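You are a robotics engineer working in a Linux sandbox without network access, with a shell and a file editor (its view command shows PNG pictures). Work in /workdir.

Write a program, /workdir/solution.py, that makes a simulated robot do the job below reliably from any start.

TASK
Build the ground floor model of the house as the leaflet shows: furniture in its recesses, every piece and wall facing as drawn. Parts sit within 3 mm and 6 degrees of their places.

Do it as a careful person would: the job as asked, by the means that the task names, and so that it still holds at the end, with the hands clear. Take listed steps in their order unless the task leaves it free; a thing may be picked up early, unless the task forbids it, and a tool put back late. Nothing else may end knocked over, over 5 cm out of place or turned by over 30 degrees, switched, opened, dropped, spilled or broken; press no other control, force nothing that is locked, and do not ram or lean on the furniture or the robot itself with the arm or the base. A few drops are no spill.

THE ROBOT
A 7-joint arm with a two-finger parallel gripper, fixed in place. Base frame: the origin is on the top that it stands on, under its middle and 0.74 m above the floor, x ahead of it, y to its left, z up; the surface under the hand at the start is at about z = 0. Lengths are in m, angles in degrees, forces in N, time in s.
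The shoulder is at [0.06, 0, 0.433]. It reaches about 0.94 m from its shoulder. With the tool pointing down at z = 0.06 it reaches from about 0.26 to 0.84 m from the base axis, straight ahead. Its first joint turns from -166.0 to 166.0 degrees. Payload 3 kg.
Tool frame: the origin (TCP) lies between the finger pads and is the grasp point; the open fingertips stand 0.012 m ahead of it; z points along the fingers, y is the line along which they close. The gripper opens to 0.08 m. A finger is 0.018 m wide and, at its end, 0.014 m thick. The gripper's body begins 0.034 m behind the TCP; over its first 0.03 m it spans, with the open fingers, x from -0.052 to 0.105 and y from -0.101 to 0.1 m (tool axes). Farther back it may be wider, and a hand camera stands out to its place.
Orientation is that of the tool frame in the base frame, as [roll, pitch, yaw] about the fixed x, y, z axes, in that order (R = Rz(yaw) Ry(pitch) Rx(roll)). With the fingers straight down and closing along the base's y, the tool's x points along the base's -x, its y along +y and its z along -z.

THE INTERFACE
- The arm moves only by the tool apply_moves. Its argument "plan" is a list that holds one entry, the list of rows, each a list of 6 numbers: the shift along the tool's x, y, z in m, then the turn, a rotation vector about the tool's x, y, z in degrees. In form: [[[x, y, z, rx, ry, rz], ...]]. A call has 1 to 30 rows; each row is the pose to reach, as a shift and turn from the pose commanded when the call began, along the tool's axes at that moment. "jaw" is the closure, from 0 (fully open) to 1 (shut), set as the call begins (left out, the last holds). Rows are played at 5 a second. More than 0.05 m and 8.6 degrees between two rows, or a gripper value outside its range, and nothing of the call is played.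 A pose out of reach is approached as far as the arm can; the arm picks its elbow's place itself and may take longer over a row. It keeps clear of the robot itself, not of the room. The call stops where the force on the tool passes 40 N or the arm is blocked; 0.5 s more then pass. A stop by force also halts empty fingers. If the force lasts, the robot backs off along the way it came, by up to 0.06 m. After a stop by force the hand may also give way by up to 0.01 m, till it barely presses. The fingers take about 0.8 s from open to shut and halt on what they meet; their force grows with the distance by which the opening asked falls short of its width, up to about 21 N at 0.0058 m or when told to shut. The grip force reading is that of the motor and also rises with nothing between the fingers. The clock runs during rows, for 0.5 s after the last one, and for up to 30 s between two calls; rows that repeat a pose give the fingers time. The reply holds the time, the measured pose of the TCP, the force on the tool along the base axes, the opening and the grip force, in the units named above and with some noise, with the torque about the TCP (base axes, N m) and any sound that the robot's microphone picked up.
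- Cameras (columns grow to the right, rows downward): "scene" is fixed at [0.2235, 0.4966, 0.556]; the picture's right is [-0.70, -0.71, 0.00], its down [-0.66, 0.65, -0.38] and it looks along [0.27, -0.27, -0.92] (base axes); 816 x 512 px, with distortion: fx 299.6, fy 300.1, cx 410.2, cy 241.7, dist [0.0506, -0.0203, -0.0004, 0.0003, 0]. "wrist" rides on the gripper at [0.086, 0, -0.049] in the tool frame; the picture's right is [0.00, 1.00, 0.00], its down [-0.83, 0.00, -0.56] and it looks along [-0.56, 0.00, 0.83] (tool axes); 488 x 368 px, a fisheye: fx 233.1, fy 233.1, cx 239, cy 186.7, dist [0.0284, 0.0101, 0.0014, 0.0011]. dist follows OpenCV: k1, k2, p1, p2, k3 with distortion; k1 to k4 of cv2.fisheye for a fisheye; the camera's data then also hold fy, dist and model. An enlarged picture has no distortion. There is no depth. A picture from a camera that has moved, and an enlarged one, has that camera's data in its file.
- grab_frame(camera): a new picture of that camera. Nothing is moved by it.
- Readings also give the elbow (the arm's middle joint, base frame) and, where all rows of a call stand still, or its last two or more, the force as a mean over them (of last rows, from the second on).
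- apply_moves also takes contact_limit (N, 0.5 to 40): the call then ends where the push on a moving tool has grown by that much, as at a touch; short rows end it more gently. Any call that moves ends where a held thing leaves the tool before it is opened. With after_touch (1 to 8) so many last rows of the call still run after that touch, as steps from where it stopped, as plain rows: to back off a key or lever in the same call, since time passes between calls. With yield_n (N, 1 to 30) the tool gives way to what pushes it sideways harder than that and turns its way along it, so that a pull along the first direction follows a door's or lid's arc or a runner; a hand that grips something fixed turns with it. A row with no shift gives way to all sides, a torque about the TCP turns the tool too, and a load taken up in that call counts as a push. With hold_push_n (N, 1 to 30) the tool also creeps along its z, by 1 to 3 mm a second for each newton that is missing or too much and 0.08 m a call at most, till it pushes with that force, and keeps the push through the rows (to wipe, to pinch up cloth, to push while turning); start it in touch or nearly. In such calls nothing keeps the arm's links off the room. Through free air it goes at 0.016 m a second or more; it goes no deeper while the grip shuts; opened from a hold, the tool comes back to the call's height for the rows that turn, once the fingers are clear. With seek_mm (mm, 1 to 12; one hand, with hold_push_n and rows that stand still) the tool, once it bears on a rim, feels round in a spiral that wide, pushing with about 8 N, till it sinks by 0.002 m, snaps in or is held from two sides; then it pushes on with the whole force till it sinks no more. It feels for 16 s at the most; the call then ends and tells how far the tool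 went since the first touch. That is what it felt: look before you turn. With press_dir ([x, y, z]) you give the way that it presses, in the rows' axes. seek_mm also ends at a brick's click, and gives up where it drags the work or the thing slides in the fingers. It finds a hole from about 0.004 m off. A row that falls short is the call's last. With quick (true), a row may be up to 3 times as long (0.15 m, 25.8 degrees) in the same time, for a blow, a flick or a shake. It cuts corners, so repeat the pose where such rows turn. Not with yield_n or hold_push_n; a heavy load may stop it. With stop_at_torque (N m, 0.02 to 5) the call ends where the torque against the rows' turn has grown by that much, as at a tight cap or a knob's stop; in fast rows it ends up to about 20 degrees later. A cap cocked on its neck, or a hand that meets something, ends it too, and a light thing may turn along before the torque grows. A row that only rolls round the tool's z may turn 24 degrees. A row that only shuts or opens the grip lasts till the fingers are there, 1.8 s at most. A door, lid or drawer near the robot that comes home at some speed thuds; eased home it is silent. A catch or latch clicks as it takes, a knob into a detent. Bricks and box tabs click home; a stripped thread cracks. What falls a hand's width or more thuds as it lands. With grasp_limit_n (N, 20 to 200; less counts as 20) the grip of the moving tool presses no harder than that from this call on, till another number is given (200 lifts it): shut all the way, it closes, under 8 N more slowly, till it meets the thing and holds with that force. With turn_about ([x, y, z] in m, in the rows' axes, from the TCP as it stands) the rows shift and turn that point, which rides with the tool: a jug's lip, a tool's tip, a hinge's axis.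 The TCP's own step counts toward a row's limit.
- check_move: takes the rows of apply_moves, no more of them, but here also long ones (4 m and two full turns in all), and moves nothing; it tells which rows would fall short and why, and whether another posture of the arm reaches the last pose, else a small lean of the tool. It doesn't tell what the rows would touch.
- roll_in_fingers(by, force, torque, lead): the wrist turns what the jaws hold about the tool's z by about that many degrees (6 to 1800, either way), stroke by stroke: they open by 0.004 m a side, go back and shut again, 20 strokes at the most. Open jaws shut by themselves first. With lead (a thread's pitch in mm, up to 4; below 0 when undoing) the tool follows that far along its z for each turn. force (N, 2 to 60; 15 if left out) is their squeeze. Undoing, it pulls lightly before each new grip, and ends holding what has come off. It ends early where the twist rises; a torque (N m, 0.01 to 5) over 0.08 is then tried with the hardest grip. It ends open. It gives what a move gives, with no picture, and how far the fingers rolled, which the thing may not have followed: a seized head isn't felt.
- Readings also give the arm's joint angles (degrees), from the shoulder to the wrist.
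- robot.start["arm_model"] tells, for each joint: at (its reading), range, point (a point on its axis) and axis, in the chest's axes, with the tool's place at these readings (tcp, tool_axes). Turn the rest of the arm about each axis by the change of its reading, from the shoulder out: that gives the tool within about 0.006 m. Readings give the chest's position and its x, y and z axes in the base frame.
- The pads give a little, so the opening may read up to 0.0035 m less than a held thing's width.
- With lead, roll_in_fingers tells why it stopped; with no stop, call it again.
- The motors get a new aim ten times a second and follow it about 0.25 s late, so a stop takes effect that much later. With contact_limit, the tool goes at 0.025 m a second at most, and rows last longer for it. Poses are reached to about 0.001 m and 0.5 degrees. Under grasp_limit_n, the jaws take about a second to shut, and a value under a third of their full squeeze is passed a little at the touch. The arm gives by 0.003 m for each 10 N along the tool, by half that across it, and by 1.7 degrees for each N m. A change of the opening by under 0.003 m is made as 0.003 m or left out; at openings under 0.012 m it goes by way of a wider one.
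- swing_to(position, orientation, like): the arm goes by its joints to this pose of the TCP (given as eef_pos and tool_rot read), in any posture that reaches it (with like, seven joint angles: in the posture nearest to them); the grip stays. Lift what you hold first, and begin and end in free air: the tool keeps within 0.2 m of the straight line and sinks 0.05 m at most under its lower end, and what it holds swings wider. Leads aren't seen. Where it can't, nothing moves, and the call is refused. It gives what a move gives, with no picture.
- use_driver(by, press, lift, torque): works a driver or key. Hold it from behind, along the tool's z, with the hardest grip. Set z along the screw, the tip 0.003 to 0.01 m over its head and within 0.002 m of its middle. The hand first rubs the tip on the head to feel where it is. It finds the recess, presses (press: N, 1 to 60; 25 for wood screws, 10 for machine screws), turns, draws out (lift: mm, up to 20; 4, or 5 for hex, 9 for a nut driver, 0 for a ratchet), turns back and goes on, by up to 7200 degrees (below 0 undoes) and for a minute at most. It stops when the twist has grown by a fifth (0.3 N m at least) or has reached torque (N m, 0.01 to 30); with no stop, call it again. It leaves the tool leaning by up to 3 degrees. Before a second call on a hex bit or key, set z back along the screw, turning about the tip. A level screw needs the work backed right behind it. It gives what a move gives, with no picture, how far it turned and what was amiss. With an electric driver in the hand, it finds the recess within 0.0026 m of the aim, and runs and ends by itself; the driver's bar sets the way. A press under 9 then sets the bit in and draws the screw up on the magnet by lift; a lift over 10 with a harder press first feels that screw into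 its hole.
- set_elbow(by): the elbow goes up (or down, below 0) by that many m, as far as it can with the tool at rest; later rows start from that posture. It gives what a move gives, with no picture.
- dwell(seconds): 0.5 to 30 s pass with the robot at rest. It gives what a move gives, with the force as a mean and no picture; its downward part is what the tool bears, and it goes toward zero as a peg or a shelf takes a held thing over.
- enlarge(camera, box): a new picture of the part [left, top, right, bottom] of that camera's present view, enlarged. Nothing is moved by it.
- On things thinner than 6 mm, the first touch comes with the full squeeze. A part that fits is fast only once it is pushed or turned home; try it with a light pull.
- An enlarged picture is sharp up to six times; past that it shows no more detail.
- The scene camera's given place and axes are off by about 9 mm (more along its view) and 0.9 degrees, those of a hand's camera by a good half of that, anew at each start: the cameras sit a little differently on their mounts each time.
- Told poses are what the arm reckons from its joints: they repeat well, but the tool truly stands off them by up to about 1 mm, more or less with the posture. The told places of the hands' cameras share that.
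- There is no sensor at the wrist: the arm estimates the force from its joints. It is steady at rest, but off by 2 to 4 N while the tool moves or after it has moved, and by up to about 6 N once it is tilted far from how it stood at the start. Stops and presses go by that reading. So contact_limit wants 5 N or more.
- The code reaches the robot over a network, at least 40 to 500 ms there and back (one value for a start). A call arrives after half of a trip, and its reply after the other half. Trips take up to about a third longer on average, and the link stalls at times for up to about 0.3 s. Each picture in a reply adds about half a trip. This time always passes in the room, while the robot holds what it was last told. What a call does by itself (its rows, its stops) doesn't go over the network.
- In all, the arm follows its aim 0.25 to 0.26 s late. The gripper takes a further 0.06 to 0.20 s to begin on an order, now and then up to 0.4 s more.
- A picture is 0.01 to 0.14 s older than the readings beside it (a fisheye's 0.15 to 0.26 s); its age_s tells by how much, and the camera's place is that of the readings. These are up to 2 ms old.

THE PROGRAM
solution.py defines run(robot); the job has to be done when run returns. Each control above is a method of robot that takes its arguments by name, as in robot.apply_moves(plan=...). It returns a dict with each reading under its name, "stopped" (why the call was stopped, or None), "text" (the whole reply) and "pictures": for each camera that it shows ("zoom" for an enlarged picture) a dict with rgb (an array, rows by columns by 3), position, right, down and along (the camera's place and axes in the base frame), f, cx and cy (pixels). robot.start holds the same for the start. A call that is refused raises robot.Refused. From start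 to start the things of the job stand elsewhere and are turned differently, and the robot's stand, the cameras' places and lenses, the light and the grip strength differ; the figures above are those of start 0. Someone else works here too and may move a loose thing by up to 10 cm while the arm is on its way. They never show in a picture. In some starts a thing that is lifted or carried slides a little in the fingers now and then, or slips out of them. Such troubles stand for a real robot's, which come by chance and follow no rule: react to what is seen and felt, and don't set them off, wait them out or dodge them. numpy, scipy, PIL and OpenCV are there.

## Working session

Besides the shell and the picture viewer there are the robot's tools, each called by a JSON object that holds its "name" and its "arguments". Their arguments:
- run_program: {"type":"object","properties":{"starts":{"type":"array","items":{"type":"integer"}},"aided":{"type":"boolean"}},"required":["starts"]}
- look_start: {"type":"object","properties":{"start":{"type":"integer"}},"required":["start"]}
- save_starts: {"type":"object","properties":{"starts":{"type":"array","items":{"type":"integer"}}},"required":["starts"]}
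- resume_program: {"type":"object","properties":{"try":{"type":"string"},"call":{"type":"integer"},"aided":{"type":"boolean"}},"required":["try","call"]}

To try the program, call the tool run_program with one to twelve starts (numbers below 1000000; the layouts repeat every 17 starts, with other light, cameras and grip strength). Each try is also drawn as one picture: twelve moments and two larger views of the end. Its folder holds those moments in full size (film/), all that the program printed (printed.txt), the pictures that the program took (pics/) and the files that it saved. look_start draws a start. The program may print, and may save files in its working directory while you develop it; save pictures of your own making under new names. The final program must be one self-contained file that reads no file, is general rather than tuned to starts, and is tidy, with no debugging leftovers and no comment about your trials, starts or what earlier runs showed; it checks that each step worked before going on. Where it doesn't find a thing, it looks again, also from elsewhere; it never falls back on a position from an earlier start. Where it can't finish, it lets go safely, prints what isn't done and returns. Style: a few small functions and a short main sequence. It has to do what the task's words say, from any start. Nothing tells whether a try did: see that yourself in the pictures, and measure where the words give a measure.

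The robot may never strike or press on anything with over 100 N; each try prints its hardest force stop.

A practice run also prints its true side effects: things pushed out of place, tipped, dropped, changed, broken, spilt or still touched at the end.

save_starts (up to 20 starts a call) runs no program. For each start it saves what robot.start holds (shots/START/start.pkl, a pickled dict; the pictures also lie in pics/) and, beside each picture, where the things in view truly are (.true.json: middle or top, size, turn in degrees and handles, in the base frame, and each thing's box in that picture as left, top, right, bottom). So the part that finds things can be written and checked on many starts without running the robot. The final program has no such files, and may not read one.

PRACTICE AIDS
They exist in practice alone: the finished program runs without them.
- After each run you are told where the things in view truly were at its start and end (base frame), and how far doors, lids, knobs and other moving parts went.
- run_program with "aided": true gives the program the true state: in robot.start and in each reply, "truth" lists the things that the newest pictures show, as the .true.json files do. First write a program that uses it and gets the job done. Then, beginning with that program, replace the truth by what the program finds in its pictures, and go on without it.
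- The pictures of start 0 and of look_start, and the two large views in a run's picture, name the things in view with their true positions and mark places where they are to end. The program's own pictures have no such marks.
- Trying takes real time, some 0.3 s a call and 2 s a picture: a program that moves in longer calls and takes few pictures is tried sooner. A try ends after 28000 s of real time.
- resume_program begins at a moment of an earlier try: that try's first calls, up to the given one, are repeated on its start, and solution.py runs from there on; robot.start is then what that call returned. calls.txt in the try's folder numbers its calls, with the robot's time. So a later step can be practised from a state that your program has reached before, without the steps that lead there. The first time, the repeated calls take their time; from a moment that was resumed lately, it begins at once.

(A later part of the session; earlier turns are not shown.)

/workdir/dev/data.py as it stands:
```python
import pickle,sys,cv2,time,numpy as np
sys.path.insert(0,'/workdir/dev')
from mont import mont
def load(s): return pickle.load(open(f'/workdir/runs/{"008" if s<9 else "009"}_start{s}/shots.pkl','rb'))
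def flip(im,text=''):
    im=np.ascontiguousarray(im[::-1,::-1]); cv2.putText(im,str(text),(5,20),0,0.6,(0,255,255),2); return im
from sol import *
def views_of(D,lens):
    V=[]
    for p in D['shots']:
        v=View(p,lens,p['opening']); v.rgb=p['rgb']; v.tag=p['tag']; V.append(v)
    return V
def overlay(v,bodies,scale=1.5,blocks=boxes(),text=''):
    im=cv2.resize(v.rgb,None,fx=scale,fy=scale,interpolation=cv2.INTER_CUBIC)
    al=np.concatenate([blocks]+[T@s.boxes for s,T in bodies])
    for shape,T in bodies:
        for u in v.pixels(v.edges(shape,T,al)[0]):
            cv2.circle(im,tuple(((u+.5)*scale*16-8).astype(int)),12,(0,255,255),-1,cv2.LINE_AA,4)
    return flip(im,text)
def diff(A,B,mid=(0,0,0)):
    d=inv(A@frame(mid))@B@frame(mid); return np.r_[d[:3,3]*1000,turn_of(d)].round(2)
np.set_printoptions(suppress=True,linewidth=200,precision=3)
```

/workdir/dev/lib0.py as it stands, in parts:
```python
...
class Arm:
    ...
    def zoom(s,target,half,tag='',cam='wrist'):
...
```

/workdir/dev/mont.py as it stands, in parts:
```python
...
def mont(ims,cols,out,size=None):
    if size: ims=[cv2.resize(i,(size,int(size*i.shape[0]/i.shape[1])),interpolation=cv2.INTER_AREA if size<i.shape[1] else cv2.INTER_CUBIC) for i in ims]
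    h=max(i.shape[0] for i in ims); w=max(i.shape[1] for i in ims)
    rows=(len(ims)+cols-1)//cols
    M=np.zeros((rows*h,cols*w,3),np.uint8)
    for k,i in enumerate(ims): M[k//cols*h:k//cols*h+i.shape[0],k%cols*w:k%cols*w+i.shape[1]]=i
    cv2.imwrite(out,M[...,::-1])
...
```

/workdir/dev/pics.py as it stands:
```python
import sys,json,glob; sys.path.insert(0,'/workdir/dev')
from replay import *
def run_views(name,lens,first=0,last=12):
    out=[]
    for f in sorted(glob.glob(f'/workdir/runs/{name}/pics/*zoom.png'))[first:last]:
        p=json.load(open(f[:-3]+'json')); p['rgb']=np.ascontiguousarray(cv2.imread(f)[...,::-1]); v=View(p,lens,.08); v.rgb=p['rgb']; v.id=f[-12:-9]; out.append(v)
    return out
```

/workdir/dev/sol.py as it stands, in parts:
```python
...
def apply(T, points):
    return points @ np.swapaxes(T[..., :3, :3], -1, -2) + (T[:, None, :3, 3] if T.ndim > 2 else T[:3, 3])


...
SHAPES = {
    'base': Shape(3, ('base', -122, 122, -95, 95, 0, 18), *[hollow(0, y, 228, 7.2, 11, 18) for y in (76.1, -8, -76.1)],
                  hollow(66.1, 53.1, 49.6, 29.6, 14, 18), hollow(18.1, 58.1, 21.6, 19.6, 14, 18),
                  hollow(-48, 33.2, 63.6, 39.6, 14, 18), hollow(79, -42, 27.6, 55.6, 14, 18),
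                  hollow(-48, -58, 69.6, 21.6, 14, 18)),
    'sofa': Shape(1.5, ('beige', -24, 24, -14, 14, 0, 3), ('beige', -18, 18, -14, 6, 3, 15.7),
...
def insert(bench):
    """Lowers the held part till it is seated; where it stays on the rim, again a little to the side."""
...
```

```bash
cd /workdir && cat src/70_gripping.py src/80_placing.py
```

```text
# ---------------------------------------------------------------- choosing a grip

UP, HOVER, SHUT, TIGHT, LEAN = np.array([0, 0, 1.0]), 0.08, 0.002, 0.0007, 1.5
# A grip's `entry` and `pose` are those of the tool, seen from the part, before and after the fingers have closed.
Grip = collections.namedtuple('Grip', 'entry pose width opening area middle')
Plan = collections.namedtuple('Plan', 'cost grip goal final way_in way_up way_out', defaults=[np.inf] + [None] * 6)


def relief_of(shape, axis, start, end):
    """A function that tells, for points, how far a slice of the shape reaches both ways along the axis."""
    others, cell = [a for a in range(3) if a != axis], 0.5 * MM
    origin = shape.middle - shape.size / 2 - 0.06
    relief = np.full((2, *((shape.size[others] + 0.12) / cell).astype(int) + 2), -1.0)
    for low, high in zip(shape.low, shape.high):
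        (u0, v0), (u1, v1) = (np.round((corner - origin)[others] / cell).astype(int) for corner in (low, high))
        near, far = max(low[axis], start), min(high[axis], end)
        if far > near + 1e-6:
            relief[:, u0:u1, v0:v1] = np.maximum(relief[:, u0:u1, v0:v1], [[[far]], [[-near]]])
    return lambda points: relief[(slice(None), *((points - origin)[..., others] / cell).astype(int).transpose(2, 0, 1))]


def grips_across(shape, axis, start=-1, end=1):
    """Grips that close along this axis on a slice of the shape, in batches. Their area is what both pads touch."""
    relief = relief_of(shape, axis, start, end)
    beside = relief_of(shape, axis, start - 0.016, start), relief_of(shape, axis, end, end + 0.016)
    finger = grid(np.arange(-10, 11, 2), [0], np.arange(-33, 14, 2)) * MM
    pad = (abs(finger[:, 0]) < 0.009) & (abs(finger[:, 2] - 0.002) < 0.01)
    steps = np.select([shape.size < 0.01, shape.size > 0.15], [0.001, 0.006], 0.002)
    counts = ((shape.size / 2 + 0.012) / steps).astype(int) * (np.arange(3) != axis)
    places = shape.middle + grid(*[np.arange(-n, n + 1) for n in counts]) * steps
    for turn in frame(turn=[(0, 0, -90), (0, 0, 0), (90, 0, 0)][axis]) @ turned('y', np.arange(0, 360, 7.5)):
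        points = places[:, None] + apply(turn, finger)
        faces = relief(points)
        outer = faces.max(2)
        touch = (faces > outer[..., None] - 1.2 * MM).all(0) & pad
        width, count = outer.sum(0), touch.sum(1)
        fine = (width > 0.004) & (width < 0.07) & (count >= 5)
        fine[fine] = np.max([other(points[fine])[0] for other in beside], (0, 2)) < -0.5
        poses, middles = frame(places[fine]) @ turn, (points * touch[..., None]).sum(1)[fine] / count[fine, None]
        poses[:, axis, 3] = middles[:, axis] = (outer[0] - outer[1])[fine] / 2
        for roll in turned('z', [0, 180]):
            yield Grip(*[poses @ roll] * 2, width[fine], width[fine] + 0.007, count[fine] * 4 * MM ** 2, middles)


@functools.lru_cache(1)
def grips_of(name):
    """Grips across the whole part and, to stand a fallen wall up, with a finger in a door or window."""
    shape = SHAPES[name]
    openings = [np.multiply(span, MM) for colour, *span in shape.blocks if not colour and span[1] - span[0] > 20]
    jambs = [-1, *[x for span in openings for x in span[:2]], 1]
    slices = {(axis, -1, 1) for axis in range(3)} | {(0, *pair) for pair in zip(jambs[::2], jambs[1::2])}
    slices |= {cut for span in openings for cut in ((2, -1, span[4]), (2, span[5], 1))}
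    return Grip(*joined(part for cut in sorted(slices) for part in grips_across(shape, *cut)))


def skewed(grips, T):
    """Grips that come in askew, so that the part at T turns on the table as the fingers close."""
    skew = RANDOM.choice([-45, -35, -25, -15, 15, 25, 35, 45], len(grips.width))
    opening = (grips.width + 0.018 * np.sin(np.radians(abs(skew)))) / np.cos(np.radians(skew)) + 0.009
    poses = frame(grips.middle, np.outer(skew, T[2, :3])) @ frame(-grips.middle) @ grips.pose
    skewed_grips = grips._replace(entry=poses, opening=np.ceil(opening * 500) / 500, area=grips.area * 4 / abs(skew))
    return Grip(*(values[opening < 0.078] for values in skewed_grips))


def hands_at(tools, openings):
    hands = {opening: boxes(*HAND, *fingers(opening)) for opening in set(openings)}
    return tools[:, None] @ np.reshape([hands[opening] for opening in openings], (-1, len(HAND) + 6, 4, 4))


def posture_cost(bench, tools, obstacles):
    """How strained the arm is with the tool in these poses; infinite where it can't be there."""
    joints, spare = bench.arm.solve(tools)
    clear = clearance(bench.arm.limbs(joints), obstacles, 0.007) > 0.006
    return np.where(clear & (spare > 3), 15 / np.maximum(spare, 3) + abs(joints[:, 4]) / 40, np.inf)


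def awkwardness(bench, name, tools, openings):
    """A cost for having the open hand round the part in these poses."""
    obstacles, cost = bench.obstacles(name), np.full(len(tools), np.inf)
    gaps = clearance(hands_at(tools, openings), obstacles, 0.006)
    fine = gaps > TIGHT
    if fine.any():
        cost[fine] = 0.012 / gaps[fine] - 2 + posture_cost(bench, tools[fine], obstacles)
    return cost


def free_way(bench, name, T, tool, opening, loaded):
    """The best straight way for the tool from the part at T into free air, with the part or without; or None.

    A fallen part may have shifted what lies round it, so in the end only the hand has to keep clear.
    """
    part, others = T @ SHAPES[name].boxes, bench.obstacles(name)
    usual, upward = (UP if loaded else -tool[:3, 2])[None], WAYS[WAYS[:, 2] > 0.25]
    for ways, mind_load in [(usual, loaded), (upward, loaded)] + [(upward, False)] * (loaded and name in bench.fallen):
        shifts = frame(ways[:, None] * np.array([[6], [14], [24], [36], [50]]) * MM).reshape(-1, 1, 4, 4)
        gaps = clearance(shifts @ hands_at(tool[None], [opening]), others if loaded else np.r_[others, part], 0.006)
        if mind_load:
            gaps = np.minimum(gaps, clearance(shifts @ part, others, 0.006) - clearance(part[None], others, 0) + 0.003)
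        gaps = gaps.reshape(len(ways), -1).min(1)
        cost = 4 * norm(ways - usual, axis=1) + 0.012 / np.maximum(gaps, MM)
        cost += posture_cost(bench, frame(ways * 0.05) @ tool, others)
        cost[gaps < TIGHT] = np.inf
        if np.isfinite(cost.min()):
            return ways[cost.argmin()] * 0.05
    return None


def grip_costs(shape, grips, T, goal, final):
    """A cost for each grip by how firm it is and how far it leans; infinite if it takes the hand into the table."""
    tools = T @ grips.entry, goal @ grips.pose
    taking, leaving = np.degrees(np.arccos(np.clip([-tool[:, 2, 2] for tool in tools], -1, 1)))
    hand = boxes(*HAND, *fingers(0.01))[:, :3].transpose(1, 0, 2).reshape(3, -1)
    heights = [(tool[:, 2, :3] @ hand).reshape(len(tool), -1, 4) for tool in tools]
    lowest = np.min([tool[:, 2, 3] + (h[..., 3] - abs(h[..., :3]).sum(2)).min(1) for tool, h in zip(tools, heights)], 0)
    lever = norm(((grips.middle - shape.middle) @ goal[:3, :3].T)[:, :2], axis=1)
    reach = (shape.middle - grips.pose[:, :3, 3]) * grips.pose[:, :3, 0] + abs(grips.pose[:, :3, 0]) * shape.size / 2
    unseen = np.maximum(0, reach.sum(1) - CAMERA[0, 3])
    firmness = 400 * MM ** 2 / grips.area + norm(grips.middle - grips.pose[:, :3, 3], axis=1) / 0.004 + lever / 0.01
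    low = ((shape.middle - grips.pose[:, :3, 3]) @ goal[:3, :3].T)[:, 2] / 0.03
    lean = (taking / 30) ** 2
    lean += leaving / 8 + (leaving / 30) ** 2 + unseen / 0.004 if final else 5 + (leaving / 40) ** 2
    firmness += 3 * final * np.maximum(firmness - 10, 0)
    return np.where((np.maximum(taking, leaving) < 80) & (lowest > 0.5 * MM), firmness + low + lean, np.inf)


def best_plan(bench, name, T, grips, goals, final=False, best=Plan()):
    """Improves on the best plan so far for the part at T. The goals are all at one height and the same way up."""
    shape = SHAPES[name]
    if not len(goals) or best.cost < 3:
        return best
    cost = np.concatenate([grip_costs(shape, Grip(*(values[i:i + 20000] for values in grips)), T, goals[0], final)
                           for i in range(0, len(grips.width), 20000)])
    cost += RANDOM.uniform(0, 0.01 + bench.tries[name] / 4, len(cost))
    for pose in bench.failed[name]:
        cost += 4 * ((grips.pose[:, :3, :3] * pose[:3, :3]).sum((1, 2)) > 1 + 2 * np.cos(np.radians(12)))
    order = np.argsort(cost)
    for batch in np.array_split(order, len(order) // 400 + 1):
        batch = batch[cost[batch] < best.cost - 1]
        if not len(batch):
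            break
        gaps = clearance(hands_at(grips.entry[batch], grips.opening[batch] + 0.003), shape.boxes, 0.004)
        batch, gaps = batch[gaps > TIGHT], gaps[gaps > TIGHT]
        taking = cost[batch] + 0.012 / gaps - 3 + awkwardness(bench, name, T @ grips.entry[batch], grips.opening[batch])
        kept = np.argsort(taking)[:min((taking < best.cost).sum(), 800 // len(goals))]
        batch, taking = batch[kept], taking[kept]
        total = taking + [awkwardness(bench, name, goal @ grips.pose[batch], grips.opening[batch]) for goal in goals]
        for i in np.argsort(total.min(0))[:12]:
            if total[:, i].min() < best.cost:
                grip, goal = Grip(*(values[batch[i]].copy() for values in grips)), goals[total[:, i].argmin()]
                legs = (T, grip.entry, False), (T, grip.entry, True), (goal, grip.pose, False)
                ways = [free_way(bench, name, pose, pose @ tool, grip.opening, loaded) for pose, tool, loaded in legs]
                spare = bench.arm.solve(raised(goal @ grip.pose, HOVER)[None])[1]
                if all(way is not None for way in ways) and spare > 2:
                    best = Plan(total[:, i].min(), grip, inv(bench.poses['base']) @ goal, final, *ways)
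    return best


def parking_places(bench, name, rest):
    """Poses of the part on the open table, this way up: for each of twelve headings, the roomiest in easy reach."""
    shape, leaflet, others, found = SHAPES[name], level(bench.poses['leaflet']), bench.obstacles(name)[1:], []
    places = leaflet @ frame(grid(np.arange(-0.4, 0.41, 0.04), np.arange(-TABLE_DEPTH, -0.1, 0.02), [0]))
    strain = abs(norm(places[:, :2, 3] - SHOULDER[:2], axis=1) - 0.46)
    for turn in turned('z', np.arange(0, 360, 30)) @ rest @ frame(-shape.middle):
        corners = apply(places @ turn @ shape.hull, CUBE)
        poses = raised(places @ turn, -corners[..., 2].min())
        to_edge = apply(inv(leaflet), corners)[..., 1].min(1) + TABLE_DEPTH
        room = np.minimum(clearance(poses[:, None] @ shape.hull, others, 0.12), 2 * to_edge)
        best = (strain - 3 * room).argmin()
        found += [poses[best]] * (room[best] > 0.035).item()
    return np.array(found)


def plan_for(bench, name):
    """How to bring the part to its place in the house, or else to a spot from where it gets on better."""
    grips, T, upright = grips_of(name), bench.poses[name], parking_places(bench, name, RESTS[0])
    places, sides = twins(name, bench.poses['base'] @ PLACES[name]), RESTS[1:5]
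    if 'wall' in name:
        places, sides = places[:1], sides[:2]
    best = best_plan(bench, name, T, grips, places, True)
    stages = [(RESTS[0], (places, True, Plan(best.cost - 7))), *[(side, (upright,)) for side in sides]]
    for rest, onward in stages + [(side, None) for side in sides if name in bench.fallen]:
        goals = [goal for goal in parking_places(bench, name, rest)
                 if not onward or best_plan(bench, name, goal, grips, *onward).grip]
        for choice in (grips,) if 'wall' in name else (grips, skewed(grips, T)):
            best = best_plan(bench, name, T, choice, goals, False, best)
        if best.grip:
            break
    return best


def plan_to_park(bench):
    """Changes the plan, so that the held part is set upright on the table."""
    grip, goals = bench.plan.grip, parking_places(bench, bench.held, RESTS[0])
    if not len(goals):
        raise Trouble('there is no room to set it down')
    goal = goals[awkwardness(bench, bench.held, goals @ grip.pose, [grip.opening] * len(goals)).argmin()]
    way_out = -0.05 * (goal @ grip.pose)[:3, 2]
    bench.plan = bench.plan._replace(goal=inv(bench.poses['base']) @ goal, final=False, way_out=way_out)


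# ---------------------------------------------------------------- taking and placing

def close_up(bench, name, *poses):
    """A picture, from where the hand is, of the part in these poses."""
    shape = SHAPES[name]
    return bench.arm.picture(apply(np.array(poses) @ shape.hull[0], CUBE * (1 + 0.03 / shape.size)).reshape(-1, 3))


def approach(bench, name):
    """Brings the hand, opened as wide as is safe, before the part and measures its pose once more."""
    shape, grip, T, views = SHAPES[name], bench.plan.grip, bench.poses[name], bench.views.pop(name)
    way = frame(np.outer(np.linspace(0, 1, 8), bench.plan.way_in)) @ T @ grip.entry
    openings = np.minimum(grip.opening + np.array([0.01, 0.005, 0]), 0.08)
    obstacles = np.r_[bench.obstacles(name)[1:], T @ shape.boxes]
    gaps = [clearance(hands_at(way, [opening] * len(way)), obstacles, 0.004).min() for opening in openings]
    bench.arm.grip(openings[(gaps > np.max(gaps) - 1e-5).argmax()])
    if not bench.travel(way[-1]):
        raise Trouble('there is no way to it')
    view, blocks = close_up(bench, name, T), bench.blocks(name)
    seen, quality = fit(shape, T, [view], blocks, (14, 10, 7, 5, 3, 2), (2, 2, 2, 2, 2, 2))
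    due, found = apply(np.array([T, seen]), grip.middle[None])[:, 0] - view.eye
    in_view = len(view.edges(shape, T, blocks)[0]) > 0.15 * len(shape.edges)
    if in_view and (quality < 0.25 or norm(np.cross(unit(due), found)) > 0.004):
        raise Trouble('it has moved')
    bench.poses[name] = fit(shape, T, [view, *views], blocks, (7, 5, 3, 2), (1, 1, 1, 1, 1, 1))[0]


def lift(bench):
    """Lifts the held part clear; if it does not come free, sets it back. A leaning wall would jam in its slot."""
    arm, way, T = bench.arm, bench.plan.way_up, bench.arm.pose @ bench.hold
    lean = np.degrees(np.arctan2(T[2, 1], T[2, 2]))
    if 'wall' in bench.held and 3 < abs(lean) < 15:
        arm.move(T @ turned('x', -lean) @ inv(bench.hold), step=0.004, contact_limit=8)
    start = arm.pose
    arm.move([raised(start, 0.011 if 'wall' in bench.held else 0.003), frame(way) @ start], step=0.008)
    if arm.opening < SHUT:
        raise Trouble('the hand is empty')
    if arm.pose[2, 3] < start[2, 3] + way[2] / 2:
        arm.move(start, step=0.005, contact_limit=6)
        bench.held = None


def take(bench, name):
    """Grips the part as planned and lifts it."""
    approach(bench, name)
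    arm, grip, before, opening = bench.arm, bench.plan.grip, bench.arm.pose, bench.arm.opening
    arm.move(bench.poses[name] @ grip.entry, step=0.005, contact_limit=8)
    off = inv(bench.poses[name] @ grip.entry) @ arm.pose
    if norm(off[:3, 3]) < 0.003:
        arm.grip(0)
        bench.taken.add(name)
        if abs(arm.opening - grip.width) < 0.0045:
            bench.held, bench.hold = name, inv(grip.pose @ frame(off[:3, 3] * [1, 0, 1], turn_of(off) * [0, 1, 0]))
            lift(bench)
    if not bench.held:
        arm.grip(opening)
        arm.move(before, step=0.008)
        raise Trouble('it could not be picked up')


def fit_held(bench, view):
    """Measures how the part sits in the fingers, where it may have slid."""
    arm, shape = bench.arm, SHAPES[bench.held]
    how = [view], bench.blocks(bench.held), (14, 10, 7, 5, 3, 2, 2)
    give = np.r_[1, 1, 1, np.where(abs(bench.hold[1, :3]) > 0.7, 1, 0.3)]
    T, quality = fit(shape, arm.pose @ bench.hold, *how, give)
    if quality < 0.62:
        pivots = turned('y', [-24, -16, -10, -5, 0, 5, 10, 16, 24])
        slides = combined(frame(grid([-5, 0, 5], [0], [0, 5, 10, 15]) * MM), pivots)
        slid = best_fit(shape, arm.pose @ slides @ bench.hold, *how, 3 * give)
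        T, quality = slid if slid[1] > quality + 0.06 else (T, quality)
    if quality > 0.3:
        bench.hold = inv(arm.pose) @ T
    elif bench.plan.final:
        raise Trouble('it has slid in the fingers')


def sight(bench):
    """Measures, in one picture, the held part and, if it is to go into the house, the base."""
    if bench.arm.opening < SHUT:
        raise Trouble('the hand is empty')
    view = close_up(bench, bench.held, bench.arm.pose @ bench.hold, bench.poses['base'] @ bench.plan.goal)
    fit_held(bench, view)
    if bench.plan.final:
        shape, blocks = bench.house() if bench.held in RACKS['cross board'] else (SHAPES['base'], bench.blocks('base'))
        T = level(bench.poses['base'])
        T, quality = fit(shape, T, [view], blocks, (10, 7, 5, 3, 2, 2), (3, 3, 0.1, 0.02, 0.02, 1))
        if quality < 0.3:
            raise Trouble('the base has moved')
        bench.move_base(T)


def over_goal(bench, height, lean=0):
    """The tool's pose that has the held part this high over its goal, with one end lowered by this angle."""
    return raised(bench.poses['base'] @ bench.plan.goal @ turned('y', lean), height) @ inv(bench.hold)


def come_down(bench, goal):
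    if not bench.arm.move(goal, step=0.005, contact_limit=7):
        raise Trouble('it met something on the way down')


def steer(bench, goal, point):
    """Comes down to this pose, again if need be, till that point of the held part is right over its mark."""
    arm, tip = bench.arm, apply(bench.hold, point)
    come_down(bench, raised(goal, 0.002))
    for allowed in (0.3, 0.35, 0.4, 0.5):
        way = frame(apply(goal, tip) - apply(arm.pose, tip))
        arm.move([raised(way @ arm.pose, 0.003), way @ arm.pose])
        if norm((apply(goal, tip) - apply(arm.pose, tip))[:2]) < allowed * MM:
            return


def push_home(bench, aside, depth):
    """Lowers the held part into its place, aiming this far to the side of it."""
    steer(bench, aside @ over_goal(bench, depth + 0.002), np.zeros(3))
    bench.arm.move(raised(bench.arm.pose, -depth - 0.004), step=0.0015, contact_limit=6)


def slide_home(bench, aside, end):
    """Dips one end of a long wall into the groove, slides it to the groove's end and lets the groove guide the rest."""
    arm, outward = bench.arm, end * bench.poses['base'][:3, 0]
    steer(bench, frame(-0.002 * outward) @ aside @ over_goal(bench, 0.012, LEAN * end), np.array([0.113 * end, 0, 0]))
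    if arm.move(raised(arm.pose, -0.0055), step=0.0015, contact_limit=6):
        arm.move(frame(0.0032 * outward) @ arm.pose, step=0.001)
        straight = raised(arm.pose @ bench.hold @ turned('y', -LEAN * end), -0.003) @ inv(bench.hold)
        arm.move([straight, raised(straight, -0.0055)], step=0.0015, contact_limit=6)


def insert(bench):
    """Lowers the held part till it is seated; where it stays on the rim, again a little to the side."""
    arm, name, base = bench.arm, bench.held, bench.poses['base']
    depth = 0.028 if name in RACKS['cross board'] else SHAPES['base'].size[2] - PLACES[name][2, 3]
    end = np.sign((inv(bench.hold) @ CAMERA)[0, 3]) * (name in RACKS['long board'])
    for x, y in ((0, 0), (1, 0), (-1, 0), (0, 1), (0, -1), (1, 1), (-1, -1), (1, -1), (-1, 1), (2, 0), (-2, 0)):
        come_down(bench, over_goal(bench, depth + 0.005 + 0.003 * abs(end), LEAN * end))
        sight(bench)
        if SHAPES['base'].gap(base, bench.poses['base']) > 0.008:
            raise Trouble('the base has moved')
        aside = frame((bench.poses['base'] @ bench.plan.goal)[:3, :2] @ [x, y] * 0.9 * MM)
        if end:
            slide_home(bench, aside, end)
        else:
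            push_home(bench, aside, depth)
        if arm.pose[2, 3] < over_goal(bench, min(0.7 * depth, 0.0033))[2, 3]:
            return
        arm.move(raised(arm.pose, 0.008), step=0.004)
    raise Trouble('it does not go in')


def set_down(bench):
    """Lowers the held part till it bears on the table."""
    if bench.arm.move(over_goal(bench, 0.015), step=0.005, contact_limit=7):
        sight(bench)
        bench.arm.move([over_goal(bench, 0.006), over_goal(bench, -0.006)], step=0.0015, contact_limit=6)


def put(bench):
    """Brings the held part to its goal, lets go and draws back."""
    arm, plan = bench.arm, bench.plan
    if not bench.travel(over_goal(bench, HOVER)):
        raise Trouble('there is no way to its place')
    sight(bench)
    (insert if plan.final else set_down)(bench)
    if arm.opening < SHUT:
        raise Trouble('the hand is empty')
    bench.fallen.discard(bench.held)
    bench.poses[bench.held], bench.held = bench.poses['base'] @ plan.goal, None
    arm.grip(max(plan.grip.opening, arm.opening + 0.007))
    arm.move([frame(plan.way_out * share) @ arm.pose for share in (0.1, 0.2, 0.3, 0.4, 0.7, 1)])


def is_seated(bench, name, views):
    """Whether these pictures show the part in its place; if so, it counts as placed."""
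    shape, T = SHAPES[name], bench.poses[name]
    bench.placed.discard(name)
    if norm(T[:3, 3] - (bench.poses['base'] @ PLACES[name])[:3, 3]) > 0.02:
        return False
    base = bench.poses['base']
    base = fit(SHAPES['base'], base, views, bench.blocks('base'), (7, 5, 3, 2, 2), (3, 3, 0.5, 0.1, 0.1, 1))[0]
    guesses = [T] + [raised(T, 0.0035) @ turned('y', lean) for lean in (-2, 2) if 'wall' in name]
    T, quality = best_fit(shape, guesses, views, bench.blocks(name), (10, 7, 5, 3, 2, 2), (2, 2, 2, 2, 2, 2))
    off, corners = inv(twins(name, base @ PLACES[name])) @ T, apply(shape.hull[0], CUBE)
    off = off[norm(turn_of(off), axis=1).argmin()]
    rise = (apply(off, corners) - corners)[:, 2].max() * ('wall' in name)
    if quality > 0.3 and max(norm(off[:3, 3]), rise) < 0.0026 and norm(turn_of(off)) < 4:
        bench.poses[name] = bench.poses['base'] @ PLACES[name]
        bench.views.pop(name, None)
        bench.placed.add(name)
        bench.fallen.discard(name)
    return name in bench.placed
```

```bash
cd /workdir && cat > /tmp/l3.py <<'E'
import sys,json,pickle,glob; sys.path.insert(0,'/workdir/dev')
import numpy as np
from pics import *
out=pickle.load(open('/tmp/leaf0.pkl','rb'))+pickle.load(open('/tmp/leaf1.pkl','rb'))
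truth={}
for n in range(17):
    for f in glob.glob(f'shots/{n}/pics/*.true.json'):
        for t in json.load(open(f))['things']:
            if 'leaflet' in t['name']: truth[n]=t
print(truth[1])
sh=SHAPES['leaflet']
for name,stage,base,rows,m,c in sorted(out,key=lambda o:(o[0],o[1])):
    n=int(name.split('start')[1])%17
    if n not in truth: print(name,'no truth'); continue
    c0=np.array(truth[n]['centre'])
    err=np.array([norm(apply(F,sh.middle)-c0) for F,s,q,k in rows])*1000
    q=np.array([r[2] for r in rows]); s=np.array([r[1] for r in rows]); k=np.array([r[3] for r in rows])
    cur=[i for i in range(len(rows)) if i not in (4,5)]; i=cur[np.argmax(q[cur])]
    good=err<25
    f=lambda v: (v[good].max() if good.any() else 0, v[~good].max() if (~good).any() else 0)
    print(name[4:],stage,'err now %4.0f | s %.2f %.2f | q %.2f %.2f | qk %4.0f %4.0f | err by qk %4.0f by sq %4.0f top %4.0f'%(err[i],*f(s),*f(q),*f(q*k),err[np.argmax(q*k)],err[np.argmax(q*s)],err[0]))
E
python3 /tmp/l3.py
```

```text
Traceback (most recent call last):
  File "/tmp/l3.py", line 10, in <module>
    print(truth[1])
          ~~~~~^^^
KeyError: 1
```

```bash
cd /workdir && ls shots shots/1 shots/1/pics; python3 - <<'E'
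import json,glob
for n in range(17):
    for f in sorted(glob.glob(f'/workdir/shots/{n}/pics/*.true.json')):
        d=json.load(open(f))
        print(n,f[-25:],[ (t['name'],t.get('centre'),t.get('yaw')) for t in d['things'] if not any(k in t['name'] for k in ('wall','sofa','table','kitchen','stair','cabinet'))])
E
```

```text
shots:
0
1
10
11
12
13
14
15
16
17
170011
2
3
30
4
5
6
7
8
9

shots/1:
pics
start.pkl

shots/1/pics:
000_scene.json
000_scene.png
000_scene.true.json
000_wrist.json
000_wrist.png
000_wrist.true.json
0 /pics/000_scene.true.json [('model base', [0.433, 0.259, 0.009], 93.0), ('parts board', [0.68, 0.303, 0.009], -2.0), ('leaflet', [0.419, 0.578, 0.133], 2.0)]
0 /pics/000_wrist.true.json [('model base', [0.433, 0.259, 0.009], 93.0), ('parts board', [0.68, 0.303, 0.009], -2.0), ('leaflet', [0.419, 0.578, 0.133], 2.0)]
1 /pics/000_scene.true.json [('model base', [0.491, 0.097, 0.009], -131.0), ('parts board', [0.716, 0.331, 0.009], -158.0)]
1 /pics/000_wrist.true.json [('model base', [0.491, 0.097, 0.009], -131.0), ('parts board', [0.716, 0.331, 0.009], -158.0)]
2 /pics/000_scene.true.json [('model base', [0.378, 0.322, 0.009], -6.0), ('parts board', [0.655, 0.295, 0.009], 0.0)]
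2 /pics/000_wrist.true.json [('model base', [0.378, 0.322, 0.009], -6.0), ('parts board', [0.655, 0.295, 0.009], 0.0)]
3 /pics/000_scene.true.json [('model base', [0.524, 0.083, 0.009], 49.0), ('parts board', [0.745, 0.32, 0.009], -126.0), ('leaflet', [0.741, -0.062, 0.133], -132.0)]
3 /pics/000_wrist.true.json [('model base', [0.524, 0.083, 0.009], 49.0), ('parts board', [0.745, 0.32, 0.009], -126.0), ('leaflet', [0.741, -0.062, 0.133], -132.0)]
4 /pics/000_scene.true.json [('model base', [0.478, 0.248, 0.009], -75.0), ('leaflet', [0.463, 0.569, 0.133], -3.0), ('parts board', [0.742, 0.3, 0.009], -1.0)]
4 /pics/000_wrist.true.json [('model base', [0.478, 0.248, 0.009], -75.0), ('leaflet', [0.463, 0.569, 0.133], -3.0), ('parts board', [0.742, 0.3, 0.009], -1.0)]
5 /pics/000_scene.true.json [('model base', [0.265, 0.413, 0.009], -86.0), ('parts board', [0.301, 0.141, 0.009], -91.0), ('leaflet', [0.568, 0.407, 0.133], -90.0)]
5 /pics/000_wrist.true.json [('model base', [0.265, 0.413, 0.009], -86.0), ('parts board', [0.301, 0.141, 0.009], -91.0), ('leaflet', [0.568, 0.407, 0.133], -90.0)]
6 /pics/000_scene.true.json [('model base', [0.497, 0.292, 0.009], 78.0), ('parts board', [0.12, 0.3, 0.009], 1.0), ('leaflet', [0.462, 0.576, 0.133], 2.0)]
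6 /pics/000_wrist.true.json [('model base', [0.497, 0.292, 0.009], 78.0), ('parts board', [0.12, 0.3, 0.009], 1.0), ('leaflet', [0.462, 0.576, 0.133], 2.0)]
7 /pics/000_scene.true.json [('model base', [0.37, 0.288, 0.009], -89.0), ('parts board', [0.037, 0.306, 0.009], 0.0), ('leaflet', [0.398, 0.561, 0.133], -2.0)]
7 /pics/000_wrist.true.json [('model base', [0.37, 0.288, 0.009], -89.0), ('parts board', [0.037, 0.306, 0.009], 0.0), ('leaflet', [0.398, 0.561, 0.133], -2.0)]
8 /pics/000_scene.true.json [('model base', [0.352, 0.224, 0.009], -83.0), ('parts board', [0.654, 0.262, 0.009], -1.0)]
8 /pics/000_wrist.true.json [('model base', [0.352, 0.224, 0.009], -83.0), ('parts board', [0.654, 0.262, 0.009], -1.0)]
9 /pics/000_scene.true.json [('model base', [0.424, 0.24, 0.009], 3.0), ('parts board', [0.124, 0.313, 0.009], 3.0), ('leaflet', [0.466, 0.575, 0.133], 2.0), ('parts board', [0.705, 0.295, 0.009], 0.0)]
9 /pics/000_wrist.true.json [('model base', [0.424, 0.24, 0.009], 3.0), ('parts board', [0.124, 0.313, 0.009], 3.0), ('leaflet', [0.466, 0.575, 0.133], 2.0), ('parts board', [0.705, 0.295, 0.009], 0.0)]
10 /pics/000_scene.true.json [('model base', [0.467, 0.317, 0.009], -179.0), ('leaflet', [0.502, 0.561, 0.133], 6.0), ('parts board', [0.127, 0.289, 0.009], 0.0), ('parts board', [0.755, 0.295, 0.009], 0.0)]
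10 /pics/000_wrist.true.json [('model base', [0.467, 0.317, 0.009], -179.0), ('leaflet', [0.502, 0.561, 0.133], 6.0), ('parts board', [0.127, 0.289, 0.009], 0.0), ('parts board', [0.755, 0.295, 0.009], 0.0)]
11 /pics/000_scene.true.json [('model base', [0.484, 0.242, 0.009], 0.0), ('leaflet', [0.48, 0.564, 0.133], -1.0), ('parts board', [0.178, 0.311, 0.009], 6.0)]
11 /pics/000_wrist.true.json [('model base', [0.484, 0.242, 0.009], 0.0), ('leaflet', [0.48, 0.564, 0.133], -1.0), ('parts board', [0.178, 0.311, 0.009], 6.0)]
12 /pics/000_scene.true.json [('model base', [0.459, 0.305, 0.009], -2.0), ('leaflet', [0.483, 0.566, 0.133], 1.0), ('parts board', [0.732, 0.299, 0.009], 1.0)]
12 /pics/000_wrist.true.json [('model base', [0.459, 0.305, 0.009], -2.0), ('leaflet', [0.483, 0.566, 0.133], 1.0), ('parts board', [0.732, 0.299, 0.009], 1.0)]
13 /pics/000_scene.true.json [('model base', [0.451, 0.279, 0.009], -4.0)]
13 /pics/000_wrist.true.json [('model base', [0.451, 0.279, 0.009], -4.0)]
14 /pics/000_scene.true.json [('model base', [0.495, 0.258, 0.009], 0.0)]
14 /pics/000_wrist.true.json [('model base', [0.495, 0.258, 0.009], 0.0)]
15 /pics/000_scene.true.json [('model base', [0.287, 0.401, 0.009], -176.0), ('parts board', [0.295, 0.145, 0.009], -90.0), ('leaflet', [0.572, 0.465, 0.133], -90.0)]
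15 /pics/000_wrist.true.json [('model base', [0.287, 0.401, 0.009], -176.0), ('parts board', [0.295, 0.145, 0.009], -90.0), ('leaflet', [0.572, 0.465, 0.133], -90.0)]
16 /pics/000_scene.true.json [('model base', [0.479, 0.293, 0.009], 89.0), ('parts board', [0.203, 0.296, 0.009], -12.0), ('leaflet', [0.517, 0.566, 0.133], 1.0)]
16 /pics/000_wrist.true.json [('model base', [0.479, 0.293, 0.009], 89.0), ('parts board', [0.203, 0.296, 0.009], -12.0), ('leaflet', [0.517, 0.566, 0.133], 1.0)]
```

```bash
cd /workdir && cat > /tmp/l3.py <<'E'
import sys,json,pickle,glob; sys.path.insert(0,'/workdir/dev')
import numpy as np
from pics import *
out=pickle.load(open('/tmp/leaf0.pkl','rb'))+pickle.load(open('/tmp/leaf1.pkl','rb'))
truth={}
for n in range(17):
    for f in glob.glob(f'shots/{n}/pics/*.true.json'):
        for t in json.load(open(f))['things']:
            if 'leaflet' in t['name']: truth[n]=t['centre']
truth[1]=[0.667+.046,-0.045,0.133]
sh=SHAPES['leaflet']
for name,stage,base,rows,m,c in sorted(out,key=lambda o:(int(o[0].split('start')[1])%17,o[0],o[1])):
    n=int(name.split('start')[1])%17
    q=np.array([r[2] for r in rows]); s=np.array([r[1] for r in rows]); k=np.array([r[3] for r in rows])
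    c0=np.array(truth[n]) if n in truth else apply(rows[np.argmax(q*k*s)][0],sh.middle)
    err=np.array([norm(apply(F,sh.middle)-c0) for F,s,q,k in rows])*1000
    cur=[i for i in range(len(rows)) if i not in (4,5)]; i=cur[np.argmax(q[cur])]
    good=err<50
    f=lambda v: (v[good].max() if good.any() else 0, v[~good].max() if (~good).any() else 0)
    print(n,'?'*(n not in truth),name[9:],stage,'now %3.0f|s %.2f %.2f|q %.2f %.2f|qk %3.0f %3.0f|qk %3.0f sq %3.0f top %3.0f'%(err[i],*f(s),*f(q),*f(q*k),err[np.argmax(q*k)],err[np.argmax(q*s)],err[0]))
E
python3 /tmp/l3.py
```

```text
0  34 0 now  32|s 0.39 0.39|q 0.64 0.53|qk 213 170|qk  32 sq  32 top  32
0  34 1 now  27|s 0.39 0.39|q 0.78 0.63|qk 264 212|qk  31 sq  27 top  27
0  68 0 now  29|s 0.35 0.35|q 0.72 0.62|qk 215 191|qk  29 sq  29 top  23
0  68 1 now  27|s 0.41 0.25|q 0.72 0.60|qk 219 184|qk  26 sq  27 top  27
1  1 0 now  13|s 0.36 0.24|q 0.54 0.26|qk 190  92|qk  13 sq  13 top  13
1  1 1 now   7|s 0.41 0.29|q 0.76 0.40|qk 252 141|qk   7 sq   7 top   7
1  69 0 now  14|s 0.26 0.22|q 0.61 0.48|qk 216 100|qk  14 sq  14 top   8
1  69 1 now 437|s 0.34 0.27|q 0.66 0.69|qk 237 133|qk  10 sq  10 top  10
2 ? 2 0 now   0|s 0.37 0.24|q 0.68 0.37|qk 246 121|qk   0 sq   0 top   2
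2 ? 2 1 now   0|s 0.38 0.23|q 0.78 0.46|qk 273 172|qk   0 sq   0 top   0
2 ? 70 0 now   0|s 0.38 0.27|q 0.61 0.61|qk 236 202|qk   0 sq   0 top   8
2 ? 70 1 now   0|s 0.42 0.27|q 0.66 0.61|qk 238 206|qk   0 sq   0 top   0
3  37 0 now  16|s 0.31 0.31|q 0.63 0.54|qk 215 153|qk  16 sq  16 top  20
3  37 1 now  24|s 0.38 0.28|q 0.78 0.55|qk 261 171|qk  24 sq  24 top  24
3  54 0 now  28|s 0.37 0.37|q 0.69 0.52|qk 236 158|qk  28 sq  28 top  28
3  54 1 now  24|s 0.38 0.27|q 0.76 0.45|qk 264 165|qk  24 sq  25 top  25
3  3 0 now  25|s 0.32 0.32|q 0.63 0.39|qk 216 130|qk  25 sq  25 top  18
3  3 1 now  25|s 0.37 0.25|q 0.76 0.46|qk 267 158|qk  25 sq  25 top  25
3  3 0 now 393|s 0.32 0.32|q 0.67 0.75|qk 221 148|qk  25 sq  25 top  27
3  3 1 now  24|s 0.36 0.36|q 0.76 0.48|qk 256 155|qk  24 sq  24 top  24
3  71 0 now  24|s 0.35 0.24|q 0.54 0.53|qk 177 116|qk  24 sq  25 top  25
3  71 1 now  25|s 0.42 0.42|q 0.78 0.50|qk 263 169|qk  25 sq  26 top  26
4  55 0 now  28|s 0.35 0.25|q 0.64 0.50|qk 187 110|qk  28 sq  28 top  24
4  55 1 now  27|s 0.39 0.25|q 0.73 0.52|qk 212  98|qk  27 sq  27 top  27
4  55 0 now  20|s 0.34 0.34|q 0.62 0.50|qk 182 113|qk  20 sq  20 top  25
4  55 1 now  27|s 0.37 0.27|q 0.72 0.54|qk 212 153|qk  27 sq  27 top  27
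4  72 0 now 108|s 0.38 0.38|q 0.56 0.56|qk 151 165|qk 108 sq  26 top  31
4  72 1 now  26|s 0.42 0.26|q 0.76 0.64|qk 205 188|qk  26 sq  27 top  27
5  39 0 now  23|s 0.37 0.25|q 0.61 0.57|qk 196  58|qk  23 sq  23 top  23
5  39 1 now  24|s 0.38 0.25|q 0.70 0.49|qk 221  78|qk  24 sq  24 top  24
5  5 0 now 167|s 0.31 0.29|q 0.47 0.63|qk 147  83|qk  19 sq 167 top  21
5  5 1 now  26|s 0.37 0.37|q 0.65 0.61|qk 211 156|qk  26 sq  26 top  26
6  57 0 now  21|s 0.36 0.23|q 0.64 0.54|qk 230 159|qk  21 sq  21 top  21
6  57 1 now  26|s 0.37 0.25|q 0.82 0.60|qk 288 176|qk  26 sq  26 top  26
6  6 0 now  20|s 0.32 0.32|q 0.71 0.64|qk 239 175|qk  20 sq  20 top  20
6  6 1 now  26|s 0.40 0.26|q 0.79 0.69|qk 278 193|qk  26 sq  26 top  26
7  58 0 now  23|s 0.36 0.26|q 0.55 0.38|qk 188 116|qk  23 sq  23 top  25
7  58 1 now  25|s 0.41 0.29|q 0.72 0.61|qk 254 203|qk  25 sq  25 top  25
8 ? 8 0 now   9|s 0.33 0.23|q 0.54 0.36|qk 231 121|qk   0 sq   9 top   0
8 ? 8 1 now   0|s 0.39 0.23|q 0.73 0.59|qk 318 209|qk   0 sq   0 top   0
9  60 0 now  10|s 0.36 0.24|q 0.63 0.56|qk 230 160|qk  10 sq  10 top  16
9  60 1 now  27|s 0.37 0.25|q 0.73 0.59|qk 268 176|qk  27 sq  27 top  27
9  9 0 now  21|s 0.33 0.33|q 0.67 0.59|qk 221 123|qk  21 sq  21 top  21
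9  9 1 now  26|s 0.40 0.25|q 0.73 0.67|qk 220 180|qk  26 sq  25 top  25
10  44 0 now  18|s 0.31 0.24|q 0.73 0.48|qk 247 144|qk  18 sq  18 top  14
10  44 1 now  26|s 0.34 0.24|q 0.76 0.33|qk 256 147|qk  26 sq  26 top  26
10  61 0 now  21|s 0.31 0.23|q 0.64 0.51|qk 234 123|qk  21 sq  21 top  19
10  61 1 now  24|s 0.35 0.35|q 0.82 0.48|qk 289 184|qk  24 sq  24 top  24
11  45 0 now  19|s 0.38 0.29|q 0.66 0.62|qk 225 176|qk  19 sq  19 top  19
11  45 1 now  28|s 0.35 0.24|q 0.70 0.57|qk 243 165|qk  28 sq  28 top  28
11  62 0 now 238|s 0.34 0.34|q 0.58 0.64|qk 153 159|qk 112 sq  16 top  16
11  62 1 now  26|s 0.40 0.25|q 0.79 0.65|qk 219 177|qk  26 sq  26 top  26
12  12 0 now  21|s 0.33 0.23|q 0.58 0.37|qk 218 155|qk  21 sq  21 top  22
12  12 1 now  26|s 0.33 0.24|q 0.86 0.51|qk 298 132|qk  26 sq  25 top  25
12  63 0 now  24|s 0.35 0.27|q 0.73 0.64|qk 276 159|qk  24 sq  24 top  24
12  63 1 now  26|s 0.38 0.25|q 0.83 0.53|qk 302 163|qk  26 sq  26 top  26
13 ? 64 0 now   0|s 0.38 0.26|q 0.72 0.59|qk 251 165|qk   1 sq   0 top   0
13 ? 64 1 now   1|s 0.38 0.24|q 0.82 0.66|qk 273 182|qk   1 sq   0 top   0
14 ? 14 0 now   0|s 0.33 0.33|q 0.72 0.61|qk 195 171|qk   0 sq   0 top  12
14 ? 14 1 now   0|s 0.37 0.25|q 0.78 0.71|qk 206 192|qk   0 sq   0 top   0
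14 ? 65 0 now   0|s 0.33 0.20|q 0.64 0.63|qk 186 180|qk   0 sq   0 top  11
14 ? 65 1 now   0|s 0.40 0.23|q 0.78 0.68|qk 218 197|qk   0 sq   0 top   0
15  15 0 now  26|s 0.41 0.41|q 0.62 0.46|qk 216 144|qk  26 sq  26 top  26
15  15 1 now  24|s 0.38 0.38|q 0.70 0.55|qk 235 137|qk  24 sq  25 top  25
15  66 0 now  28|s 0.33 0.33|q 0.64 0.47|qk 216 143|qk  28 sq  28 top  28
15  66 1 now  23|s 0.40 0.26|q 0.72 0.68|qk 245 105|qk  23 sq  23 top  23
16  50 0 now  30|s 0.31 0.31|q 0.67 0.44|qk 231 162|qk  30 sq  30 top  30
16  50 1 now  24|s 0.33 0.22|q 0.81 0.46|qk 276 106|qk  24 sq  24 top  24
16  16 0 now  28|s 0.28 0.28|q 0.72 0.44|qk 249 130|qk  28 sq  28 top  28
16  16 1 now  27|s 0.34 0.22|q 0.82 0.52|qk 300 123|qk  27 sq  26 top  26
16  67 0 now  29|s 0.35 0.35|q 0.75 0.57|qk 256 190|qk  29 sq  29 top  29
16  67 1 now  25|s 0.32 0.23|q 0.77 0.54|qk 264 160|qk  25 sq  25 top  25
```

```bash
cd /workdir && cat >> /tmp/l3.py <<'E'
print('=====')
R={'sq':lambda s,q,k:s*q,'s2q':lambda s,q,k:s*s*q,'sqk':lambda s,q,k:s*q*k,'sq.5k':lambda s,q,k:s*q*k**.5,'s2q.5k':lambda s,q,k:s*s*q*k**.5,'s2qk':lambda s,q,k:s*s*q*k,'s3q':lambda s,q,k:s**3*q}
for key,fn in R.items():
    res={0:[],1:[]}
    for name,stage,base,rows,m,c in out:
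        n=int(name.split('start')[1])%17
        q=np.array([r[2] for r in rows]); s=np.array([r[1] for r in rows]); k=np.array([r[3] for r in rows])
        c0=np.array(truth[n]) if n in truth else apply(rows[np.argmax(q*k*s)][0],sh.middle)
        err=np.array([norm(apply(F,sh.middle)-c0) for F,s_,q_,k_ in rows])*1000
        v=fn(s,q,k); good=err<50
        res[stage].append(v[~good].max()/v[good].max() if (~good).any() else 0)
    print(key,[np.sort(res[st])[::-1][:4].round(2) for st in (0,1)])
E
python3 /tmp/l3.py | sed -n '/=====/,$p'
```

```text
=====
sq [array([1.23, 0.92, 0.89, 0.81]), array([0.84, 0.8 , 0.74, 0.63])]
s2q [array([1.12, 0.81, 0.77, 0.76]), array([0.8 , 0.74, 0.67, 0.63])]
sqk [array([0.79, 0.77, 0.74, 0.73]), array([0.81, 0.74, 0.63, 0.62])]
sq.5k [array([0.78, 0.77, 0.76, 0.73]), array([0.81, 0.74, 0.62, 0.61])]
s2q.5k [array([0.78, 0.77, 0.76, 0.71]), array([0.81, 0.74, 0.62, 0.6 ])]
s2qk [array([0.79, 0.76, 0.74, 0.73]), array([0.81, 0.74, 0.63, 0.62])]
s3q [array([1.02, 0.81, 0.77, 0.76]), array([0.8 , 0.74, 0.63, 0.6 ])]
```

```bash
cd /workdir && cat dev/pics.py; ls runs | tail -30; cat runs/027_start70/printed.txt; ls runs/027_start70 runs/027_start70/pics | head -20; ls runs/027_start70/pics | wc -l
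```

```text
import sys,json,glob; sys.path.insert(0,'/workdir/dev')
from replay import *
def run_views(name,lens,first=0,last=12):
    out=[]
    for f in sorted(glob.glob(f'/workdir/runs/{name}/pics/*zoom.png'))[first:last]:
        p=json.load(open(f[:-3]+'json')); p['rgb']=np.ascontiguousarray(cv2.imread(f)[...,::-1]); v=View(p,lens,.08); v.rgb=p['rgb']; v.id=f[-12:-9]; out.append(v)
    return out
022_start54
022_start55
022_start57
023_start55
023_start58
023_start60
024_start1
024_start15
024_start2
024_start3
024_start5
024_start8
025_start12
025_start14
025_start16
025_start3
025_start6
025_start9
026_start61
026_start62
026_start63
026_start64
026_start65
026_start66
027_start67
027_start68
027_start69
027_start70
027_start71
027_start72
kitchen: the arm was stopped on its way
kitchen: it has slipped out of the fingers
kitchen: the hand is empty
kitchen: it has slipped out of the fingers
kitchen: the hand is empty
kitchen: it has slipped out of the fingers
kitchen: it has moved
staircase: the arm was stopped on its way
staircase: it has slipped out of the fingers
kitchen wall: it is not seated
patio door wall: it is not seated
gable wall: it is not seated
The ground floor is built.
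runs/027_start70:
calls.txt
film
film.png
pics
printed.txt
solution.py

runs/027_start70/pics:
000_scene.json
000_scene.png
000_wrist.json
000_wrist.png
005_zoom.json
005_zoom.png
008_zoom.json
008_zoom.png
010_zoom.json
010_zoom.png
013_zoom.json
284
```

```bash
cd /workdir && tail -95 runs/027_start70/calls.txt | cut -c1-110 | awk 'NR%1==0' | grep -n "" | sed -n 1,95p | cut -d: -f2- | grep -E "enlarge|jaw" 
```

```text
521 1595.5 s enlarge
526 1610.0 s enlarge
531 1622.8 s enlarge
537 1654.8 s enlarge
542 1669.9 s enlarge
544 1674.7 s enlarge
551 1690.2 s enlarge
555 1698.7 s enlarge
559 1706.0 s enlarge
564 1721.2 s enlarge
566 1728.8 s enlarge
571 1743.3 s enlarge
578 1781.7 s enlarge
584 1798.2 s enlarge
586 1803.5 s enlarge
593 1818.9 s enlarge
598 1832.5 s enlarge
600 1835.4 s enlarge
606 1856.8 s enlarge
610 1869.8 s enlarge
615 1885.2 s enlarge
```

```bash
cd /workdir && cat dev/replay.py dev/mont.py build; ls dev
```

```text
import sys,re,glob; sys.path.insert(0,'/workdir/dev')
from data import *
import sol
class Rb: pass
class Run:
    def __init__(s,name):
        s.dir=sorted(glob.glob(f'/workdir/runs/{name}*'))[0]; s.L=pickle.load(open(s.dir+'/log.pkl','rb')); s.V=s.L['views']; s.text=open(s.dir+'/log.txt').read()
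        s.start=int(s.dir.split('start')[1].split('_')[0])
    def lens(s,k):
        L=Lens(); L.mount=s.V[k]['mount']; L.cast=s.V[k]['cast']; return L
    def view(s,k,lens=None):
        e=s.V[k]; p=dict(e['picture']); p['rgb']=np.ascontiguousarray(cv2.imdecode(p['rgb'],1)[...,::-1]); v=View(p,lens or s.lens(k),e['opening']); v.rgb=p['rgb']; v.id=k; return v
    def bench(s,k):
        r=Rb(); r.start=pickle.load(open(f'/workdir/shots/{s.start%17}/start.pkl','rb')); B=Bench(r); e=s.V[k]
        B.poses=dict(e['poses']); B.held=e['held']; B.hold=e['hold']; B.placed=set(e['placed']); B.fallen=set(e.get('fallen',())); B.taken=set(e.get('taken',())); B.arm.lens=s.lens(k); B.arm.opening=e['opening']
        p=e['picture']; T=frame(p['position']); T[:3,:3]=np.c_[p['right'],p['down'],p['along']]; B.arm.pose=T@inv(CAMERA)
        if e['plan']: B.plan=Plan(*e['plan']); g=B.plan.grip; B.plan=B.plan._replace(grip=Grip(*(g if len(g)==6 else (g[0],*g))))
        return B
    def show(s,ids,cols=4,size=370,names=None,out='/workdir/pics/a.png',after=1):
        ims=[]
        for k in ids:
            v=s.view(k); e=s.V[min(k+after,len(s.V)-1)]; P=dict(e['poses']); h=s.V[k]['held']
            if h and e['held']==h: P[h]=v.told@inv(CAMERA)@e['hold']
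            ims.append(cv2.resize(overlay(v,[(SHAPES[n],T) for n,T in P.items() if names is None or n in names],1.5,text=f"{k} {s.V[k]['why']}"),(size,size),interpolation=cv2.INTER_AREA))
        ims+=[ims[0]*0]*(-len(ims)%cols)
        cv2.imwrite(out,np.vstack([np.hstack(ims[i:i+cols]) for i in range(0,len(ims),cols)])[...,::-1])
import pickle,sys,cv2,numpy as np
def mont(ims,cols,out,size=None):
    if size: ims=[cv2.resize(i,(size,int(size*i.shape[0]/i.shape[1])),interpolation=cv2.INTER_AREA if size<i.shape[1] else cv2.INTER_CUBIC) for i in ims]
    h=max(i.shape[0] for i in ims); w=max(i.shape[1] for i in ims)
    rows=(len(ims)+cols-1)//cols
    M=np.zeros((rows*h,cols*w,3),np.uint8)
    for k,i in enumerate(ims): M[k//cols*h:k//cols*h+i.shape[0],k%cols*w:k%cols*w+i.shape[1]]=i
    cv2.imwrite(out,M[...,::-1])
if __name__=='__main__':
    S=pickle.load(open(sys.argv[1],'rb')); idx=eval(sys.argv[2]); cols=int(sys.argv[3]); size=int(sys.argv[4]) if len(sys.argv)>4 else None
    ims=[]
    for i in idx:
        im=np.ascontiguousarray(S[i]['rgb'][::-1,::-1]); cv2.putText(im,str(i),(5,20),0,0.6,(0,255,255),2); ims.append(im)
    mont(ims,cols,'/workdir/pics/a.png',size)
#!/bin/bash
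cd /workdir; cat src/*.py > solution.py; cp solution.py dev/sol.py
for h in "$@"; do cat dev/hook_$h.py >> solution.py; done
python3 -c "import ast;ast.parse(open('/workdir/solution.py').read())"
F0.pkl
F1.pkl
F10.pkl
F11.pkl
F12.pkl
F13.pkl
F14.pkl
F15.pkl
F16.pkl
F2.pkl
F3.pkl
F4.pkl
F5.pkl
F6.pkl
F7.pkl
F8.pkl
F9.pkl
G.pkl
R0.pkl
R1.pkl
R10.pkl
R11.pkl
R12.pkl
R13.pkl
R14.pkl
R15.pkl
R16.pkl
R2.pkl
R3.pkl
R4.pkl
R5.pkl
R6.pkl
R7.pkl
R8.pkl
R9.pkl
__pycache__
bundle.py
core0.py
core1.py
data.py
dims.py
final_v1.py
fix005.npy
hook_body.py
hook_collect.py
hook_drop.py
hook_log.py
hook_mem.py
hook_track.py
lg
lib0.py
mont.py
par
pics.py
replay.py
shapes0.py
show.py
sol.py
t1.py
t2.py
t3.py
t4.py
t5.py
t6.py
t7.py
truth.py
```

```bash
cd /workdir && python3 - <<'E'
import sys; sys.path.insert(0,'dev')
import cv2,numpy as np
from mont import mont
ids=[555,559,564,566,571,593,598,600,606,610,615]
ims=[]
import glob
fs=sorted(glob.glob('runs/027_start70/pics/*zoom.png'))
for f in fs[-22:]:
    im=np.ascontiguousarray(cv2.imread(f)[...,::-1]); cv2.putText(im,f[-12:-9],(5,30),0,1,(0,255,255),2); ims.append(cv2.resize(im,(320,320),interpolation=cv2.INTER_AREA))
mont(ims[2:],5,'pics/a.png')
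E
```

```text
(no output)
```

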